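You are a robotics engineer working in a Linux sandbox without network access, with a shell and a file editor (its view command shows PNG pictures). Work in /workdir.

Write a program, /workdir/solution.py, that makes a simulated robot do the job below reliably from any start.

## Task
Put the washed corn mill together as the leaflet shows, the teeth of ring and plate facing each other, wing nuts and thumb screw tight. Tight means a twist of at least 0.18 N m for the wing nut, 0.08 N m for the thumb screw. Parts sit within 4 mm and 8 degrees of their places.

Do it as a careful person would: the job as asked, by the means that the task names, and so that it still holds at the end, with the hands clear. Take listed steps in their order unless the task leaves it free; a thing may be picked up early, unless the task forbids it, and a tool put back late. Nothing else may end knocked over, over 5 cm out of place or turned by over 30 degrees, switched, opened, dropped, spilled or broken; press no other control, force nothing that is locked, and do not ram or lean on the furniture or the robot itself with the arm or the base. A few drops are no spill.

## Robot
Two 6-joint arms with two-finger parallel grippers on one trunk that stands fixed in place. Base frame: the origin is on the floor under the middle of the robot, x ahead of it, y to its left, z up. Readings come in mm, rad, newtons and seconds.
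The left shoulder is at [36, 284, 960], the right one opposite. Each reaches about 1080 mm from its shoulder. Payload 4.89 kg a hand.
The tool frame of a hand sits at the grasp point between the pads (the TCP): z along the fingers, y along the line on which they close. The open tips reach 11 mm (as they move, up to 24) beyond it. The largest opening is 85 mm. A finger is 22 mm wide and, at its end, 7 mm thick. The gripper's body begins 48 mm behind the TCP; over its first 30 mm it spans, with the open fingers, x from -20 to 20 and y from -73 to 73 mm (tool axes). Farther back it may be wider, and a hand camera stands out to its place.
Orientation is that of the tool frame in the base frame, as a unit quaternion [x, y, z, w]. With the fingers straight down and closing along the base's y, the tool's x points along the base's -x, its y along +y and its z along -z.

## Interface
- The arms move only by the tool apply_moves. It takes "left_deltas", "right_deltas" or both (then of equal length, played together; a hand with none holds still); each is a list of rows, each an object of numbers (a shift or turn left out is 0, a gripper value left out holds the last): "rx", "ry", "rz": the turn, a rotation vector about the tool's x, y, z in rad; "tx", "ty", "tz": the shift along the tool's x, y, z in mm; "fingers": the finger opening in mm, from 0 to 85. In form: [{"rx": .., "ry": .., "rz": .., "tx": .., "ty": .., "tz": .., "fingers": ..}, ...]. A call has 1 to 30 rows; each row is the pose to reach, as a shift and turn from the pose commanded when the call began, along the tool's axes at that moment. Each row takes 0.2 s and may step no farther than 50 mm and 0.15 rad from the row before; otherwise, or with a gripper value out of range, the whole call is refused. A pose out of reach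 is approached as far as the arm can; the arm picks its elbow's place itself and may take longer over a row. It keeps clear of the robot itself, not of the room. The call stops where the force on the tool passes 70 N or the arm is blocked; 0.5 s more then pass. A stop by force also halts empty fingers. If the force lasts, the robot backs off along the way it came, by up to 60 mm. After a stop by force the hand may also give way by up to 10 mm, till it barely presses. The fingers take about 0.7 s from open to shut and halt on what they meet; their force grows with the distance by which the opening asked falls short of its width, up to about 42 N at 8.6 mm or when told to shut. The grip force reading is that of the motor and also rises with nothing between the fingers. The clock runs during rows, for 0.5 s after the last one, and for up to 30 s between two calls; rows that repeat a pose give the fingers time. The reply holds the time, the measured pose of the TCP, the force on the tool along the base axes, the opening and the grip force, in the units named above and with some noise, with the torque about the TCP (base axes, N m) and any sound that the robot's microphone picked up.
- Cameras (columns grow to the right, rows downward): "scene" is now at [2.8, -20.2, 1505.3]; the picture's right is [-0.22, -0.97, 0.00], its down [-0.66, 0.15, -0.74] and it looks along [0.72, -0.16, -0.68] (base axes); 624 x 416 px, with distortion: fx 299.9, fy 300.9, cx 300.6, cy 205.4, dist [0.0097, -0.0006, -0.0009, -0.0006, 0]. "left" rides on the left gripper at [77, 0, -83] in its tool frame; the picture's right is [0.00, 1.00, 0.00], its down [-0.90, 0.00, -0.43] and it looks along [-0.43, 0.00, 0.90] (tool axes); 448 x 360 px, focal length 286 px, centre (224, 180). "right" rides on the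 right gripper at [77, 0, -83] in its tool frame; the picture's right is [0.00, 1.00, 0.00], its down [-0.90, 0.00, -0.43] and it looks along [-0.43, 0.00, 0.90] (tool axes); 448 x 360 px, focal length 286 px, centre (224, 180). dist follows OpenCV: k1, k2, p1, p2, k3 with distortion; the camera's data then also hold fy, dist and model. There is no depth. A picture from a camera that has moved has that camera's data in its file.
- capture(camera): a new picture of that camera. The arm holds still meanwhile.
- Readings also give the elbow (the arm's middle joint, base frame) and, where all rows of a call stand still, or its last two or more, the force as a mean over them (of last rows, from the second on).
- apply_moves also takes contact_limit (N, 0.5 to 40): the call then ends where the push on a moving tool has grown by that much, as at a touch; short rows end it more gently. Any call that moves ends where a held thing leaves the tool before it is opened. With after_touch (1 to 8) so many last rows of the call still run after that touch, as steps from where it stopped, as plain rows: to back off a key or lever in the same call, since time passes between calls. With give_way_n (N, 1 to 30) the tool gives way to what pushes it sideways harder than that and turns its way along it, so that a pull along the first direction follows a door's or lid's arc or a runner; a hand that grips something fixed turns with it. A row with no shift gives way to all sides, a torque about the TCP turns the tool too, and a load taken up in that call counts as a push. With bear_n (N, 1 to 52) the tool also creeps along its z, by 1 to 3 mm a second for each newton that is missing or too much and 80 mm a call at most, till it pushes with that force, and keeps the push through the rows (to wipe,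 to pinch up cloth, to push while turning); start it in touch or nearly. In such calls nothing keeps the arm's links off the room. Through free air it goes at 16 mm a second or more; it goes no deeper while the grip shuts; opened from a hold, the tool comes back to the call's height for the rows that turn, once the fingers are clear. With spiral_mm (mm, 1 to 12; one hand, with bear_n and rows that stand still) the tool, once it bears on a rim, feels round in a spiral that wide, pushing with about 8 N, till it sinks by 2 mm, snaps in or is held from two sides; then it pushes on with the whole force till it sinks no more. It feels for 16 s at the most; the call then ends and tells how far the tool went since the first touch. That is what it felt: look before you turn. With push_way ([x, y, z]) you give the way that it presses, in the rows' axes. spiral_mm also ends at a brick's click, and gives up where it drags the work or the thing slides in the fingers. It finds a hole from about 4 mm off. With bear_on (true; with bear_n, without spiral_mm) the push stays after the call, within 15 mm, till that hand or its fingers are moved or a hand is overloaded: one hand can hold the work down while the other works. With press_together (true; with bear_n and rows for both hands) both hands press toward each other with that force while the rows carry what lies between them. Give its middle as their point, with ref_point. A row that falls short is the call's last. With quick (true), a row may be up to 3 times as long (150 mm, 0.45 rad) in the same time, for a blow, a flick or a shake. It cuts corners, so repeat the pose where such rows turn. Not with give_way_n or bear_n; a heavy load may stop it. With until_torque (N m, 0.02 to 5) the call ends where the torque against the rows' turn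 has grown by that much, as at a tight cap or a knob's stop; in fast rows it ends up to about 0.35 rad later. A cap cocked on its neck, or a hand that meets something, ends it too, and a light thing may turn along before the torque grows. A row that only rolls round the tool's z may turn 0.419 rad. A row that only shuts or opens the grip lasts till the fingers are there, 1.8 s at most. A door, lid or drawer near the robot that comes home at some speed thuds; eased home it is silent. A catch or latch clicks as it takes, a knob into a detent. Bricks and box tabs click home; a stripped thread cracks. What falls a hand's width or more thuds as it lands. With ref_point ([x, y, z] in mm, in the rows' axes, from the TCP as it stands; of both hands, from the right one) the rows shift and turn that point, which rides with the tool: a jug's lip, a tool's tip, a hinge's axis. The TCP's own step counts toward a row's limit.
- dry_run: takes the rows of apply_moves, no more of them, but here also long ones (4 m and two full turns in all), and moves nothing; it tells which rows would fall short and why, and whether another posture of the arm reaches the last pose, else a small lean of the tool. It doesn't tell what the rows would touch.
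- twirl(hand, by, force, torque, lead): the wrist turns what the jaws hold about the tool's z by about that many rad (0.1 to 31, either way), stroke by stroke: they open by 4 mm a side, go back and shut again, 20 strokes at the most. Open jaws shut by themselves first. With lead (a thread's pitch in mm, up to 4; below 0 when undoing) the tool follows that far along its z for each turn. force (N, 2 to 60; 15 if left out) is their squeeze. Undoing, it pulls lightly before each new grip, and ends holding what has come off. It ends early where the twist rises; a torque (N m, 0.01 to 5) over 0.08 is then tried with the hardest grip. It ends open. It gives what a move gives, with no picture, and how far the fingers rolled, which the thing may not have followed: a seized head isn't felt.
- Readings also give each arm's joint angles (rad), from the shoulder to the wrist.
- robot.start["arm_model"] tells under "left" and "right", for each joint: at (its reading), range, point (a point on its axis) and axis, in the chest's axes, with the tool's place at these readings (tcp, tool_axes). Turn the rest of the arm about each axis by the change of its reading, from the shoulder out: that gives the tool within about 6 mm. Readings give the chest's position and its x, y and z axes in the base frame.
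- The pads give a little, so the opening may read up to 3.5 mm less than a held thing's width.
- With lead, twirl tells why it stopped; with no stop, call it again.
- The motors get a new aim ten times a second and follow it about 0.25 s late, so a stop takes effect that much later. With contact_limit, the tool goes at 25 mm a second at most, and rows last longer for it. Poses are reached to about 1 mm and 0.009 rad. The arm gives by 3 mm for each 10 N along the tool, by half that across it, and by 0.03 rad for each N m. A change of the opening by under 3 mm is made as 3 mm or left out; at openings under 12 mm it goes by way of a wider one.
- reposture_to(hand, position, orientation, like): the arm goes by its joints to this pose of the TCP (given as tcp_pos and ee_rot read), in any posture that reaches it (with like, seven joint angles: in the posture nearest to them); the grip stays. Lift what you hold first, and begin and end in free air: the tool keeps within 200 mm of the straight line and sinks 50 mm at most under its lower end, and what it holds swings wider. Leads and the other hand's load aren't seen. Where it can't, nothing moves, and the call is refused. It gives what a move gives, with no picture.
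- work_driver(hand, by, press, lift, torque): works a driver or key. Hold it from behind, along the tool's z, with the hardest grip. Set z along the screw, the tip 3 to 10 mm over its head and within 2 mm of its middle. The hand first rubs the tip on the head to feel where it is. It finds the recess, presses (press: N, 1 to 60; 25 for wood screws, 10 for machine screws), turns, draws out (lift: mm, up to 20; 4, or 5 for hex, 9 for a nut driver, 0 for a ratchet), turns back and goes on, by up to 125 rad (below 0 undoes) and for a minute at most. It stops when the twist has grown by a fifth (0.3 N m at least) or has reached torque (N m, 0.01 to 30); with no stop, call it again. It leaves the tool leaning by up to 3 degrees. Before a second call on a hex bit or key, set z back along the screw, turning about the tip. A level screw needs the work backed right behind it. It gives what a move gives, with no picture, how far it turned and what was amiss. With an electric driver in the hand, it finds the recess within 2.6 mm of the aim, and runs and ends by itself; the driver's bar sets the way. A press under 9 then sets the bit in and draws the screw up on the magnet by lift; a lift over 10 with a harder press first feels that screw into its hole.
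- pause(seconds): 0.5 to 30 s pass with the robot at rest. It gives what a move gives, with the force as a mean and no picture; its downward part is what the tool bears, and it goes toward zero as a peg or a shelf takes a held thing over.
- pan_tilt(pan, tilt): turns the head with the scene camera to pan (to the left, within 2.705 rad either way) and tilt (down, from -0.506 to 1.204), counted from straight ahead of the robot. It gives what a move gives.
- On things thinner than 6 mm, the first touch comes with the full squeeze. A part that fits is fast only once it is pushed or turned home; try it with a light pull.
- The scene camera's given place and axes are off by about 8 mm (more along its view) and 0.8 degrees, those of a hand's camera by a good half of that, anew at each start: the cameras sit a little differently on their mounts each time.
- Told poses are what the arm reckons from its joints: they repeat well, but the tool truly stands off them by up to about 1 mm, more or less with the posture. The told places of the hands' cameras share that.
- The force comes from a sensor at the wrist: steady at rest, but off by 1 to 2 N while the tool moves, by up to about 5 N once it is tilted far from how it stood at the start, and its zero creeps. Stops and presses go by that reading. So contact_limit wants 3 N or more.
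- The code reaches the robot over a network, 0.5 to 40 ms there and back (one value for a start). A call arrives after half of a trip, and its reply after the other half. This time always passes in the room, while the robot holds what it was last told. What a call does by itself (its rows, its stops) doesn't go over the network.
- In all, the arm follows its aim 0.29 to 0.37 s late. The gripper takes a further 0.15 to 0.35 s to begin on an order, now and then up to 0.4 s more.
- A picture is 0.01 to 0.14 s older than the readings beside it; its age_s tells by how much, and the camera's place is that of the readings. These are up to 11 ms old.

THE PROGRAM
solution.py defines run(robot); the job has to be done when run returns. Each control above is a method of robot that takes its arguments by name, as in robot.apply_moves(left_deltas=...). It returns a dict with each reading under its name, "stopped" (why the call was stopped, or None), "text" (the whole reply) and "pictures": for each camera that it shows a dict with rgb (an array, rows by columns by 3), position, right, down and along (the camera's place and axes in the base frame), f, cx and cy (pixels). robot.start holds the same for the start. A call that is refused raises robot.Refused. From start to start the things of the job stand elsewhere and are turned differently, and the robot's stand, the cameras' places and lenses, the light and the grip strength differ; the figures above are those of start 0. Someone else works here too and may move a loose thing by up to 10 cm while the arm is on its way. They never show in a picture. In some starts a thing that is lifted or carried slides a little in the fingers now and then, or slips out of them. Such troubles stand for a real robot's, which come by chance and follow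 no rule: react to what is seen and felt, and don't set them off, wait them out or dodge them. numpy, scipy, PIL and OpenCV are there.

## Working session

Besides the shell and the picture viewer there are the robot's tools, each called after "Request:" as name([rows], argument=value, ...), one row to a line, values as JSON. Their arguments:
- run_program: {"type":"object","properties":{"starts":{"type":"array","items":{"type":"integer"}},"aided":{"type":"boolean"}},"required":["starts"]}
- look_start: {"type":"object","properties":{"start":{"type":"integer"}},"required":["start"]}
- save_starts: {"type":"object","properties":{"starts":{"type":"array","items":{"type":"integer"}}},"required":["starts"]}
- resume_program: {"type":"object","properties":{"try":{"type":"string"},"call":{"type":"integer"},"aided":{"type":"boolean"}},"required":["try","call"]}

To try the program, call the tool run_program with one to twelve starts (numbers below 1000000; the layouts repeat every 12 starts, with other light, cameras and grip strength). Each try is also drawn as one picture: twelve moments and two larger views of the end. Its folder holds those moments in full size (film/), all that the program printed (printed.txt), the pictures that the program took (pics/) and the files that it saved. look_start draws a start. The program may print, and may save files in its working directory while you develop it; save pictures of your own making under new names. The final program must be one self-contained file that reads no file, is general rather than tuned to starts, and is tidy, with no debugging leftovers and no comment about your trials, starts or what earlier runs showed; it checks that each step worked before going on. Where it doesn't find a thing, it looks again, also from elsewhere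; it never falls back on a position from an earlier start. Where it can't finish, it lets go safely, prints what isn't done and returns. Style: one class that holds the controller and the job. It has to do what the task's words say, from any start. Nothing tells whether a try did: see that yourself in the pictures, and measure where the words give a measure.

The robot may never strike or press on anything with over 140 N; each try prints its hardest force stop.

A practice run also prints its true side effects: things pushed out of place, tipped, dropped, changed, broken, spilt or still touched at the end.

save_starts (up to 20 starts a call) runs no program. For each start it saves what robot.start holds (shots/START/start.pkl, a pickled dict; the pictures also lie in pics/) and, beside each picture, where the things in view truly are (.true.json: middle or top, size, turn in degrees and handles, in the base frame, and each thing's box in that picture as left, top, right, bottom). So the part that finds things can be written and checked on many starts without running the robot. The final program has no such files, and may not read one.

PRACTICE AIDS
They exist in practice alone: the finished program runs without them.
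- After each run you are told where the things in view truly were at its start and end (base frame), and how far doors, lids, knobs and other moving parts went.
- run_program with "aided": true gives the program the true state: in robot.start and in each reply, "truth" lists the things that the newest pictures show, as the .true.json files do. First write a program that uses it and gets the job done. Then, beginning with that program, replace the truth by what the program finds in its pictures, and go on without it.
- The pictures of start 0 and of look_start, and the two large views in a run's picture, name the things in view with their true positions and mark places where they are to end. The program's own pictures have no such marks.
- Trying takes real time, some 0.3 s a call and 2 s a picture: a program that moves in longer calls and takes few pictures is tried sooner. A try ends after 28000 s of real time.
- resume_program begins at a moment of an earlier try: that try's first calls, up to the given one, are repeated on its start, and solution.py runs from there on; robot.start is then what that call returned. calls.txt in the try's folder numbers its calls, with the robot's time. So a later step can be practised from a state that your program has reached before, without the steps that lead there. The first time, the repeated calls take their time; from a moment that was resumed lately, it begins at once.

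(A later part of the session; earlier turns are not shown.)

```bash
cd /workdir && wc -l src/*.py && ls w | tr '\n' ' '
```

```text
   259 src/a_geometry.py
   205 src/b_models.py
   327 src/c_arm.py
   405 src/d_vision.py
   236 src/e_motion.py
   282 src/f_looking.py
   288 src/g_planning.py
   230 src/h_handling.py
    87 src/i_threads.py
   109 src/j_job.py
  2428 total
a.png b.png b1.py ba0.py build.py c1.py c2.py c2.sh c3.py cal.pkl chk.py cl.py dev.py dr.sh ed.py final.py geo.py i1.py ih.py ih2.py kin.py l1.py lay0.pkl lay10.pkl lay11.pkl lay2.pkl lay3.pkl lay4.pkl lay5.pkl lay6.pkl lay7.pkl lay8.pkl lay9.pkl lg.sh lib0.py m1.py m2.py m3.py m4.py m4lib.py m5.py mont.py o1.txt o2.txt o24.png o26.png o27.png o28.png o29.png o30.png o31.png o32.png o33.png o34.png o35.png off.py old_solution.py p1.py p2.py p3.py p4.py p5.py p6.py p7.py r1.py seg.sh short.sh sum.sh sv.py t1.py t10.py t2.py t3.py t4.py t5.py t6.py t7.py t8.py t9.py v1.py view.py 
```

```bash
cd /workdir && cat src/j_job.py
```

```text
    # -------------------------------------------------------------------------------- the job

    def bring(self, part, aside=False):
        """Takes a part to its seat, or else to a place on the table from where it can go there.
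        Where no hand can get at it, it makes room."""
        self.map_obstacles(part)
        plan, to_seat = self.plan_move(part, aside)
        if plan is None and aside:
            raise Setback(f"the {part.kind.name} cannot be moved out of the way")
        if plan is None:
            self.put_aside(self.hindrance(part))
            return
        for visit in (plan.take, plan.put):
            self.find_ways(visit, self.best_way_out)
        try:
            self.take(part, plan.take)
            if to_seat:
                self.put(plan.put)
            else:
                self.lay_down(plan.put)
        except Setback:
            distrust(part.kind, plan.take.grasp)
            raise

    def put_aside(self, part):
        if not self.is_near_seat(part):
            self.examine(part)
        self.bring(part, aside=True)

    def in_the_way(self, part):
        """The loose parts that lie close to a part's way into its seat."""
        way = cKDTree(self.sweep_of(part))
        return [loose for loose in self.parts
                if loose is not part and not loose.fitted and loose.pose is not None
                and way.query(apply(loose.pose, loose.kind.coarse))[0].min() < 45]

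    def recover(self):
        """Gets the hands into free air, and lays down what they hold."""
        for hand in self.hands:
            self.get_clear(hand)
        self.check_hold()
        if self.hold is None:
            return
        hold = self.hold
        grasp = SimpleNamespace(held=hold.held, tool=inverse(hold.held), grip=hold.grasp.grip, sound=True, cost=0)
        kind = with_grasps(SimpleNamespace(**vars(hold.part.kind)), [grasp])
        leans = [0 * Z] + [0.6 * direction(azimuth * DEG, np.pi / 2) for azimuth in range(0, 360, 90)]
        stops = self.stopovers(kind, [grasp.tool[:3, :3] @ unit(lean - Z) for lean in leans])
        for stop in sorted(stops, key=lambda stop: stop.cost + stop.least[HANDS.index(hold.hand), 0]):
            site = stop.make()
            plan = self.plan_carry(site, site, [hold.hand])
            if plan is not None:
                self.lay_down(plan.put)
                return
        raise Setback(f"there is nowhere to lay the {kind.name} down")

    def advance(self, part):
        """Looks at a part and does the next thing that it needs."""
        if self.is_near_seat(part):
            self.inspect(part)
        if not part.fitted:
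            for loose in self.in_the_way(part):
                self.put_aside(loose)
            if not self.is_near_seat(part):
                self.examine(part)
            self.bring(part)
        elif not part.tight:
            self.tighten(part)
            self.doubted.append(part)

    def undone(self):
        return [part for part in self.parts if not (part.fitted and part.tight)]

    def work(self):
        """Goes through the leaflet. A part is left behind only when it is seen to be in place."""
        while self.doubted or self.undone():
            part = (self.doubted or self.undone())[0]
            part.steps += 1
            step_begins(self, part)  #DBG
            if part.steps > PATIENCE:
                raise Setback(f"the {part.kind.name} could not be fitted")
            try:
                self.recover()
                if self.doubted:
                    self.inspect(self.doubted.pop(0))
                else:
                    self.advance(part)
            except (Setback, self.robot.Refused) as setback:
                print(f"Setback: {setback}.")

    def withdraw(self):
        """Leaves the hands empty and clear of the work."""
        try:
            self.recover()
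            for hand in self.hands:
                self.travel(hand, FOLDED)
        except (Setback, self.robot.Refused) as setback:
            print(f"Setback: {setback}.")

    def assemble(self):
        try:
            self.get_bearings()
            self.work()
        except (Setback, self.robot.Refused) as setback:
            print(f"Giving up: {setback}.")
        self.withdraw()
        names = [part.kind.name for part in self.undone()]
        print("Not done: " + ", ".join(names) if names else "The mill is put together.")
```

```bash
cd /workdir && cat src/h_handling.py
```

```text
    # ------------------------------------------------------------------------------- handling

    def check_hold(self):
        """Notices a part that has slipped out of the fingers."""
        hold = self.hold
        if hold is None:
            return
        if self.state["stopped"]:
            self.state = self.robot.pause(seconds=0.5)
        if self.opening(hold.hand) < 0.5 * hold.opening:
            part, self.hold = hold.part, None
            part.pose, part.last_seen = self.tool(hold.hand) @ hold.held, self.tool(hold.hand)[:3, 3]
            if not self.is_near_seat(part):
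                part.pose = None
            raise Setback(f"the {part.kind.name} slipped out of the fingers")

    def carry(self, hand, waypoints, step=20.0, contact_limit=14):
        """Moves the tool gently among the things, where it is not meant to touch any."""
        arrived = self.follow(hand, waypoints, step, contact_limit=contact_limit)
        self.check_hold()
        if not arrived:
            raise Setback("the hand was held up")

    def go_to(self, hand, side, tool):
        self.take_turn(hand)
        arrived = self.travel(hand, joints_for(hand, tool, side))
        self.check_hold()
        if not arrived:
            raise Setback("the arm did not get through")

    def reach_in(self, hand, tool):
        """Takes an empty hand from free air to a pose among the things."""
        way = self.best_way_out(hand, 1, tool, self.opening(hand), 1.0)
        if way is None:
            raise Setback("the hand finds no way in")
        self.go_to(hand, 1, way[-1])
        self.carry(hand, [way[0], tool])

    def get_clear(self, hand):
        """Takes a hand that is among the things out into free air."""
        for _ in range(6):
            tool, opening, load = self.tool(hand), self.opening(hand), self.load(hand)
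            if self.may_travel(hand, self.joints(hand), opening, load):
                return
            least = self.hand_clearance(tool, hand_boxes(opening, opening), 3.0) - 0.5
            way = (self.best_way_out(hand, self.side(hand), tool, opening, least, load=load)
                   or self.best_way_out(hand, self.side(hand), tool, opening, least))
            self.follow(hand, way or [shift(10 * Z) @ tool @ shift(-15 * Z)], step=8, contact_limit=15)

    def take(self, part, visit):
        """Picks a part up, after a last look from just above it."""
        hand, kind, width = visit.hand, part.kind, visit.grasp.grip.width
        self.map_obstacles()
        self.set_fingers(hand, width + ROOM_TO_OPEN)
        self.go_to(hand, visit.side, visit.empty[-1])
        way = polyline([visit.tool] + visit.empty, 15)
        near = [tool for tool in way if apart(tool, visit.tool) < 40]
        self.carry(hand, way[len(near) - 1:][::-1])
        view = self.picture(hand)
        blockers = self.neighbours(part, visit.tool[:3, 3])
        doubt = (1.2, 1.2, 0.3, 0.003, 0.003, 0.5 / kind.shape.radius)
        seen = fit_pose(kind.shape, part.pose, [view], doubt, (4, 3, 2, 1.2, 0.8), blockers)
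        shown = support(kind.shape, seen, [view], blockers)
        correction = seen @ inverse(part.pose)
        self.sort_out([view], part)  #DBG
        print("  pre-grasp", round(shown, 2), round(likeness(kind, seen, [view], blockers), 2), (seen - part.pose)[:3, 3], turn_of(correction) / DEG, err(self, kind, seen))  #DBG
        show(view, [(kind.shape, seen)], blockers)  #DBG
        if shown < SHOWN_ENOUGH or difference(kind, seen, part.pose) > 6:
            raise Setback(f"the {kind.name} is no longer where it was")
        tool = correction @ visit.tool
        if lies_low(kind, seen):
            tips = apply(tool, corners_of(*hand_boxes(width, width)))
            tool = shift(-min((tips[:, 2] - floor_under(self.bench, tips)).min() - 0.6, 3) * Z) @ tool
        if not self.follow(hand, [correction @ there for there in near[-2::-1]] + [tool], 5, contact_limit=8):
            if apart(self.tool(hand), tool) > 2.5:
                raise Setback(f"the fingers did not get round the {kind.name}")
            self.follow(hand, [self.aim[hand] @ shift(-Z)])
        print("  at grasp", six_of(inverse(tool) @ self.tool(hand)), self.force(hand))  #DBG
        self.set_fingers(hand, 0)
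        print("  closed", width, self.opening(hand), self.state[hand + "_gripper_force"], self.force(hand))  #DBG
        least = 8 if visit.grasp.grip.rough else max(width - 4.5, 1.5)
        if not least < self.opening(hand) < width + 3.5:
            self.set_fingers(hand, width + ROOM_TO_OPEN)
            raise Setback(f"the fingers did not close well on the {kind.name}")
        self.hold = SimpleNamespace(part=part, hand=hand, held=inverse(self.tool(hand)) @ seen,
                                    grasp=visit.grasp, opening=self.opening(hand), slid=0.0)
        self.map_obstacles(part)
        if not self.follow(hand, [correction @ visit.loaded[0]], step=5, contact_limit=20):
            self.check_hold()
            self.let_go(visit)
            raise Setback(f"the {kind.name} does not come free")
        self.carry(hand, visit.loaded[1:], step=12)
        print("  lifted", self.opening(hand), self.force(hand), self.torque(hand))  #DBG

    def look_in_hand(self):
        """Measures how the held part sits between the fingers. Gives the picture and its drift.

        One picture tells little about distance and tilt, so these are left as they are unless the
        part has plainly slid."""
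        hold, shape = self.hold, self.hold.part.kind.shape
        view = self.picture(hold.hand)
        where, middle = view.tool @ hold.held, view.tool[:3, 3]
        drift = self.drift(view, [(shape, where)])
        blockers = [(solid_, drift @ there) for solid_, there in self.neighbours(hold.part, middle, 200)]
        note_known(view, blockers)
        expected = tally(shape, where, [view], blockers)[1]
        if expected < 0.35 * tally(shape, where, [view])[1]:
            print("  in hand hidden")  #DBG
            return view, drift
        sight = frame(middle + 15 * view.tool[:3, 2] - view.pose[:3, 3], view.tool[:3, 1], middle)

        def fitted(start, doubt):
            there = fit_pose(shape, start, [view], doubt, (6, 4, 3, 2, 1.2, 0.8), blockers, sight)
            return support(shape, there, [view], blockers, 0.8 * expected), there

        as_before = support(shape, where, [view], blockers) + 0.03, where
        shown, where = max(as_before, fitted(where, (1.5, 1.0, 0.08, 0.02, 0.004, 0.02)), key=by_score)
        kept = shown  #DBG
        if shown < STILL_THERE:
            best = max((fitted(view.tool @ slid @ hold.held, (2, 1.0, 2, 0.03, 0.05, 0.03))
                        for slid in SLIDES), key=by_score)
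            if best[0] > 1.6 * shown:
                shown, where = best
        held = inverse(view.tool) @ where
        print("  in hand", round(kept, 2), round(shown, 2), (held - hold.held)[:3, 3], turn_of(held @ inverse(hold.held)) / DEG, err(self, hold.part.kind, where))  #DBG
        show(view, [(shape, where)], blockers)  #DBG
        if shown < SHOWN_ENOUGH:
            hold.slid = np.inf
        else:
            hold.slid += norm((held @ inverse(hold.held))[:3] @ (0, 0, 15, 1) - 15 * Z)
            hold.held = held
        return view, drift

    def drift(self, view, blockers):
        """The shift, across the line of sight, between where the mill is reckoned to be and where
        a near picture shows it."""
        fixed = [(MILL, self.bench)] + [(part.kind.shape, part.pose) for part in self.parts if part.fitted]

        def place(x, where):
            return shift(x) @ inverse(view.pose) @ where

        sightings = [(view, shape, partial(place, where=where),
                      blockers + [item for item in fixed if item[1] is not where]) for shape, where in fixed]
        return shift(view.pose[:3, :3] @ fit_edges(sightings, (0.6, 0.6, 0.03), (3, 2, 1.2, 0.8)))

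    def line_up(self):
        """Looks at the held part before its seat. Gives the tool pose that puts it there."""
        (view, drift), hold = self.look_in_hand(), self.hold
        where = view.tool @ hold.held
        tool = nearest_alike(hold.part, drift @ self.seat_of(hold.part)[0], where) @ inverse(hold.held)
        clearance = self.hand_clearance(tool, hand_boxes(hold.opening, hold.opening + ROOM_TO_OPEN), 0)
        print("  drift", drift[:3, 3], "clearance", round(clearance, 1))  #DBG
        if (hold.slid > (4.5 if hold.part.thread else 25) or clearance < -2.5
                or self.posture_at(hold.hand, self.side(hold.hand), tool) is None):
            raise Setback(f"the {hold.part.kind.name} has slid too far in the fingers")
        return tool

    def push_home(self, tool):
        """Pushes the held part into its seat, feeling round for the way where it is held up."""
        hand, part = self.hold.hand, self.hold.part
        seat, out = self.seat_of(part)
        lead = seat[:3, 3] + ((apply(seat, part.kind.shape.corners) - seat[:3, 3]) @ out).min() * out
        home = (part.guided - part.thread.started / 2 if part.thread
                else min(0.72 * part.guided, 4.0) if out[2] > 0.9 else 1.8)
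        across = frame(out, tool[:3, 1] + 0.1 * tool[:3, 0])[:3, :2]
        gap = part.guided + 1
        for number, offset in enumerate(PECKS):
            goal = shift(across @ offset) @ tool
            self.follow(hand, [shift((gap + 3) * out) @ goal], contact_limit=12)
            skew = (self.tool(hand) - goal)[:3, :3] @ apply(inverse(tool), lead)
            goal = shift((skew @ out) * out - skew) @ goal
            self.follow(hand, [shift(depth * out) @ goal for depth in (gap + 2, home - (5 if part.thread else 9))],
                        step=1.0 if part.thread else 2.5, contact_limit=4 if part.thread else min(6 + 3 * number, 12))
            gap = (self.tool(hand) - goal)[:3, 3] @ out
            print("  pushed", offset, "gap", round(gap, 1), "skew", round(norm(skew), 1), (self.tool(hand) - goal)[:3, 3] - gap * out, self.force(hand))  #DBG
            self.check_hold()
            if gap < home:
                return
            self.follow(hand, [shift(3 * out) @ self.aim[hand]])
            if number % 8 == 0:
                tool = self.line_up()
        self.doubted = [earlier for earlier in self.parts if earlier.fitted][-1:]
        raise Setback(f"the {part.kind.name} does not go in")

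    def put(self, visit):
        """Carries the held part to its seat, pushes it home and lets go of it."""
        hand, part = visit.hand, self.hold.part
        out = self.seat_of(part)[1]
        self.go_to(hand, visit.side, visit.loaded[-1])
        self.look_in_hand()
        self.carry(hand, visit.loaded[-2::-1])
        try:
            tool = self.line_up()
            if part.clear > part.guided + 15:
                self.carry(hand, [shift(gap * out) @ tool for gap in (part.clear, part.guided + 8)],
                           step=5, contact_limit=8)
                tool = self.line_up()
            self.push_home(tool)
        except Setback:
            if self.hold is not None:
                back = (visit.loaded[0] - self.aim[hand])[:3, 3] @ out
                self.follow(hand, [shift(back * out) @ self.aim[hand]], step=5, contact_limit=25)
            raise
        self.let_go(visit)

    def let_go(self, visit):
        """Opens the fingers and draws them away from the part."""
        hold, self.hold = self.hold, None
        hand, part, opening = hold.hand, hold.part, hold.opening + ROOM_TO_OPEN
        part.pose = self.tool(hand) @ hold.held
        self.set_fingers(hand, opening)
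        tool = self.aim[hand]
        least = self.hand_clearance(tool, hand_boxes(opening, opening), 3.0) - 0.5
        way = self.best_way_out(hand, self.side(hand), tool, opening, least,
                                 left=apply(hold.held, part.kind.coarse))
        self.map_obstacles()
        self.carry(hand, way or [tool @ inverse(visit.tool) @ visit.empty[0], *visit.empty])

    def lay_down(self, visit):
        """Carries the held part to a place on the table and sets it down."""
        hand, kind = visit.hand, self.hold.part.kind
        self.go_to(hand, visit.side, visit.loaded[-1])
        self.carry(hand, visit.loaded[-2::-1])
        self.look_in_hand()
        tool = set_on_floor(kind, visit.tool @ self.hold.held, self.bench) @ inverse(self.hold.held)
        if self.follow(hand, [shift(4 * Z) @ tool], step=5, contact_limit=5):
            self.follow(hand, [shift(-3 * Z) @ tool], step=1, contact_limit=4)
        print("  laid", (self.tool(hand) - tool)[:3, 3], self.force(hand))  #DBG
        self.let_go(visit)
```

```bash
cd /workdir && cat src/f_looking.py
```

```text
    # -------------------------------------------------------------------------------- looking

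    def picture(self, hand):
        data = self.robot.capture(camera=hand)["pictures"][hand]
        view = make_view(data)
        view.hand, view.opening = hand, self.opening(hand)
        view.tool = view.pose @ inverse(self.told_mount[hand])
        view.mount = self.mount[hand]
        view.pose = view.tool @ view.mount
        return view

    def viewpoint(self, hand, target, toward, distance, slack, size):
        """A clear posture in which the hand's camera sees a point from about a direction. Farther
        from the point than the size, nothing stands in the line of sight."""
        here, found = self.joints(hand), []
        for attempt in range(400):
            stray = self.random.normal(size=3) * slack * attempt / 800
            line_of_sight = -unit(toward + stray)
            camera = frame(line_of_sight, unit(self.random.normal(size=3)),
                           target - distance * line_of_sight) @ turn(-0.1 * X)
            between = target - np.arange(size + 20, distance, 10)[:, None] * line_of_sight
            if np.any(self.cloud.query(between, distance_upper_bound=16)[0] < 16):
                continue
            for side in (1, -1):
                joints = joints_for(hand, camera @ inverse(CAMERA_MOUNT), side)
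                if joints is not None:
                    cost = effort(here, joints) + 8 * angle_between(toward, -line_of_sight)
                    found.append((cost, joints))
        for _, joints in sorted(found, key=lambda item: item[0])[:150]:
            if self.may_travel(hand, joints, OPEN, margin=TRAVEL_MARGIN + 5):
                return joints
        return None

    def look(self, hand, target, toward, distance, slack=0.35, size=999.0):
        """A picture of a point from about a direction, or None if the hand cannot get there."""
        joints = self.viewpoint(hand, target, toward, distance, slack, size)
        if joints is None:
            return None
        self.take_turn(hand)
        if not self.travel(hand, joints):
            return None
        if self.opening(hand) < OPEN - 5:
            self.set_fingers(hand, OPEN)
        return self.picture(hand)

    def nearest_hands(self, point, hands):
        return sorted(hands, key=lambda hand: norm(apply(MIRROR[hand], ARM_BASE) - point))

    def take_turn(self, hand):
        """Folds the other arm away so that this one has the table to itself."""
        if effort(self.joints(other(hand)), FOLDED) > 0.2 and not self.travel(other(hand), FOLDED):
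            raise Setback(f"the {other(hand)} arm cannot get out of the way")

    def placed(self, *without):
        """The solids on the bench with their poses."""
        return [(MILL, self.bench), (STANDS, self.bench)] + [
            (part.kind.shape, part.pose) for part in self.parts
            if part.pose is not None and all(part is not gone for gone in without)]

    def map_obstacles(self, *without):
        points = np.vstack([apply(where, skin(shape)) for shape, where in self.placed(*without)])
        self.cloud = cKDTree(points)
        self.tall_things = cKDTree(thin_out(points[points[:, 2] > self.bench[2, 3] + 25][::5, :2], 4))

    def find_mill(self):
        """Finds the bench with the head camera and confirms it with a hand camera."""
        for hand in HANDS:
            self.travel(hand, FOLDED)
            self.set_fingers(hand, OPEN)
        pan = self.state["head pan, tilt"][0]
        for glance in (0, 0.5, -0.5, 1.0, -1.0):
            self.state = self.robot.pan_tilt(pan=pan + glance, tilt=0.7)
            scene = make_view(self.robot.capture(camera="scene")["pictures"]["scene"])
            score, self.bench = find_bench(scene)
            if score < 0.25:
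                continue
            self.room = room_boxes(find_leaflet([scene], self.bench))
            self.map_obstacles()
            target = apply(self.bench, (-110, 0, 0))
            hand = self.nearest_hands(target, HANDS)[0]
            view = self.look(hand, target, self.bench[:3, :3] @ direction(2.6, 0.3), 430)
            if view is not None:
                score, self.bench = find_bench(view)
                if score > 0.25:
                    self.map_obstacles()
                    return view
            self.travel(hand, FOLDED)
        raise Setback("the mill is nowhere to be seen")

    def calibrate(self, views, spreads):
        """Fits the bench and the mounts of the hand cameras to pictures of the mill."""
        def mount(x, hand):
            return self.told_mount[hand] @ small_move(x[6 + 6 * HANDS.index(hand):][:6])

        def place(x, view):
            return inverse(view.tool @ mount(x, view.hand)) @ level @ small_move(x[:6])

        level = pose(spin(2, turn_of(self.bench)[2]), (*self.bench[:2, 3], TABLE_TOP))
        start = np.concatenate([six_of(inverse(level) @ self.bench)] + [
            six_of(inverse(self.told_mount[hand]) @ self.mount[hand]) for hand in HANDS])
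        sightings = [(view, shape, partial(place, view=view), ())
                     for view in views for shape in (MILL, STANDS)]
        x = fit_edges(sightings, [10, 10, 1, 1e-4, 1e-4, 0.02] + [3, 3, 6, 0.01, 0.01, 0.01] * 2,
                      spreads, start)
        self.bench = level @ small_move(x[:6])
        self.mount = {hand: mount(x, hand) for hand in HANDS}
        for view in views:
            view.mount = self.mount[view.hand]
            view.pose = view.tool @ view.mount

    def study_mill(self, hand, views):
        """Looks at the mill from all round to calibrate a hand's camera; adds to the views."""
        target, side = apply(self.bench, (0, -20, 120)), 1 if hand == "left" else -1
        for azimuth, lean in ((30, 15), (65, 55), (5, 62), (-50, 50)):
            toward = self.bench[:3, :3] @ direction(np.pi - side * azimuth * DEG, lean * DEG)
            view = self.look(hand, target, toward, 250)
            if view is not None:
                views.append(view)
        own = [view for view in views if view.hand == hand]
        if len(own) >= 3:
            self.calibrate(views, (8, 6, 4, 3, 2, 1.5, 1, 0.7, 0.7))
            self.map_obstacles()
            print(hand, np.array([support(MILL, self.bench, [v]) for v in own]), six_of(self.bench), six_of(inverse(self.told_mount[hand]) @ self.mount[hand]) * [1, 1, 1, 57, 57, 57])  #DBG
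            if support(MILL, self.bench, own) > 0.3:
                self.hands.append(hand)

    def scan(self, targets, toward=Z):
        """Pictures from above of points of the bench, each by the nearest hand."""
        views = []
        for hand in sorted(self.hands, key=lambda hand: -effort(self.joints(hand), FOLDED)):
            views += [self.look(hand, target, toward, 310, slack=0.6)
                      for target in apply(self.bench, targets)
                      if self.nearest_hands(target, self.hands)[0] == hand]
        return [view for view in views if view is not None]

    def get_bearings(self):
        views = [self.find_mill()]
        for hand in self.nearest_hands(self.bench[:3, 3], HANDS):
            self.study_mill(hand, views)
        if not self.hands:
            raise Setback("no hand camera shows the mill clearly")
        self.room = room_boxes(find_leaflet(views, self.bench))
        self.find_in(views + self.scan(SCAN_POINTS))

    def sort_out(self, views, without=None):
        """Prepares views for a search by masking what is known."""
        for view in views:
            read_paints(view, self.bench, self.room)
            view.free &= ~cover(view, [body for item in self.placed(without)[2:]
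                                       for body in bodies(*item)], 2)

    def find_in(self, views):
        """Looks in pictures for all parts whose place is not known."""
        self.sort_out(views)
        missing = [part for part in self.parts if part.pose is None]
        for part in sorted(missing, key=lambda part: SEARCH_ORDER.index(part.kind.name)):
            kind, found = part.kind, [(0.0, None)]
            if kind.name in STANDS_HOLD:
                where = self.bench @ STANDS_HOLD[kind.name]
                found = [recognise(kind, apply(where, kind.shape.middle), views, self.bench,
                                   self.placed()[:2], 0, [where])]
            if found[0][0] < LIKE_ENOUGH:
                count = {"brass": 5, "steel": 4}.get(kind.paint, 3)
                found += [recognise(kind, spot, views, self.bench, self.placed()[:1])
                          for spot in likely_spots(kind, views, self.bench, count)]
            for score, where in sorted(found, key=by_score, reverse=True):
                if score > LIKE_ENOUGH and self.better_match(part, score, where, views) is None:
                    part.pose = where
                    for view in views:
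                        view.free &= ~cover(view, bodies(kind.shape, where), 2)
                    break
            print("found", kind.name, np.array([f[0] for f in found]), err(self, kind, part.pose))  #DBG

    def lookalikes(self, part):
        """The other small, loose parts with a part's paint."""
        return [rival for rival in self.parts if rival is not part and not rival.fitted
                and rival.kind.paint == part.kind.paint and rival.kind.shape.radius < 40]

    def better_match(self, part, score, where, views):
        """A part of another kind that is more like the thing that was taken for this one."""
        spot = apply(where, part.kind.shape.middle)
        rivals = {rival.kind.name: rival for rival in self.lookalikes(part) if rival.kind is not part.kind}
        for rival in rivals.values():
            if recognise(rival.kind, spot, views, self.bench, self.placed()[:1])[0] > score:
                print("  rather", rival.kind.name, "than", part.kind.name, round(score, 2))  #DBG
                return rival
        return None

    def search(self, part, near):
        """Scans the bench for a part, outward from a point, then again from other sides."""
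        near = apply(inverse(self.bench), near) * (1, 1, 0)
        targets = [near] + sorted(SCAN_POINTS, key=lambda point: norm(point - near))
        for toward in (Z, direction(2.0, 0.6), direction(-2.0, 0.6)):
            for first in range(0, len(targets), 2):
                self.find_in(self.scan(targets[first:first + 2], self.bench[:3, :3] @ toward))
                if part.pose is not None:
                    return
        raise Setback(f"the {part.kind.name} is nowhere to be seen")

    def close_views(self, part):
        """Two near pictures of a part from different sides."""
        kind, middle = part.kind, apply(part.pose, part.kind.shape.middle)
        upright = abs(part.pose[2, 2]) > 0.9
        axis = self.bench[:3, 0] if upright else part.pose[:3, 2]
        azimuth = np.arctan2(axis[1], axis[0]) + np.pi / 2 * (upright or not kind.teeth)
        views, lean = [], 0.7 if kind.teeth else 0.5
        for round_, lean in [(0, lean), (180, lean)] + [(round_, 1.05) for round_ in (90, 0, 45, 180, 270)]:
            toward = direction(azimuth + round_ * DEG, lean)
            for hand in self.nearest_hands(middle, self.hands):
                view = self.look(hand, middle, toward, 235, slack=1.2, size=kind.shape.radius)
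                if view is not None:
                    views.append(view)
                    break
            if len(views) == 2:
                break
        return views

    def neighbours(self, part, point, reach=90):
        return [(shape, where) for shape, where in self.placed(part)
                if norm(apply(where, shape.middle) - point) < shape.radius + reach]

    def examine(self, part):
        """Measures a loose part's pose from close by, and searches for it if it is gone."""
        kind = part.kind
        for _ in range(4):
            if part.pose is None:
                self.search(part, self.bench[:3, 3] if part.last_seen is None else part.last_seen)
            spot = part.last_seen = apply(part.pose, kind.shape.middle)
            self.map_obstacles()
            views = self.close_views(part)
            self.sort_out(views, part)
            hunches = [part.pose, turn(np.pi * Z, spot) @ part.pose]
            score, where = recognise(kind, spot, views, self.bench, self.neighbours(part, spot), 3, hunches)
            print("examined", kind.name, len(views), round(score, 2), err(self, kind, where))  #DBG
            [show(view, [(kind.shape, where)]) for view in views if where is not None]  #DBG
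            part.pose = where if score > LIKE_ENOUGH else None
            if part.pose is not None and self.better_match(part, score, where, views):
                for mistaken in [part] + self.lookalikes(part):
                    mistaken.pose = None
            if part.pose is None:
                self.find_in(views)
            elif norm(apply(where, kind.shape.middle) - spot) < 25:
                grounded = set_on_floor(kind, where, self.bench)
                part.pose = grounded if grounded[2, 3] > where[2, 3] - 2 else where
                return
        raise Setback(f"the {kind.name} cannot be made out")

    def inspect(self, part):
        """Measures a part that is near its seat, and notes whether it sits there."""
        shape, (seat, out) = part.kind.shape, self.seat_of(part)
        self.map_obstacles()
        views, found = self.close_views(part), []
        if not views:
            raise Setback(f"no camera gets a look at the {part.kind.name}")
        blockers = self.neighbours(part, part.pose[:3, 3])
        for view in views:
            view.pose = inverse(self.drift(view, [(shape, part.pose)])) @ view.pose
        usual = support(MILL, self.bench, views, self.placed()[1:])
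        for view in views:
            note_known(view, blockers)
        seated = nearest_alike(part, seat, part.pose)
        starts = [part.pose] + [shift(along * out) @ seated for along in (0, 4, 8)]
        if part.kind.name == "ring":
            starts += [shift(along * out - RING_DROP * Z) @ seated for along in (8, 13, 19, 25)]
        expected = tally(shape, part.pose, views, blockers)[1]
        for start, angle in itertools.product(starts, np.arange(6 if part.thread else 1) * 30 * DEG):
            where = fit_pose(shape, start @ turn(angle * Z), views, [2] * 3 + [1.5 / shape.radius] * 3,
                             (3, 2, 1.2, 0.8), blockers)
            sunk = max(-(where - seat)[:3, 3] @ out - 1.5, 0)
            found.append((support(shape, where, views, blockers, 0.8 * expected)
                          - 0.04 * bool(found) - 0.1 * sunk, where))
        shown, where = max(found, key=by_score)
        print("  inspect", len(views), round(found[0][0], 2), round(shown, 2), "mill", round(usual, 2), (where - seat)[:3, 3] @ self.bench[:3, :3], turn_of(where @ inverse(nearest_alike(part, seat, where))) / DEG, err(self, part.kind, where))  #DBG
        for view in views:  #DBG
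            show(view, [(shape, where)], blockers)  #DBG
        off = (where - seat)[:3, 3]
        tilt = norm(turn_of(where @ inverse(nearest_alike(part, seat, where))))
        there = shown > 0.6 * usual
        part.pose, part.last_seen = where if there else None, seat[:3, 3]
        part.fitted = (there and norm(off - (off @ out) * out) < 3.5 and tilt < 8 * DEG
                       and off @ out < (3 if part.tight else part.guided - 1))
```

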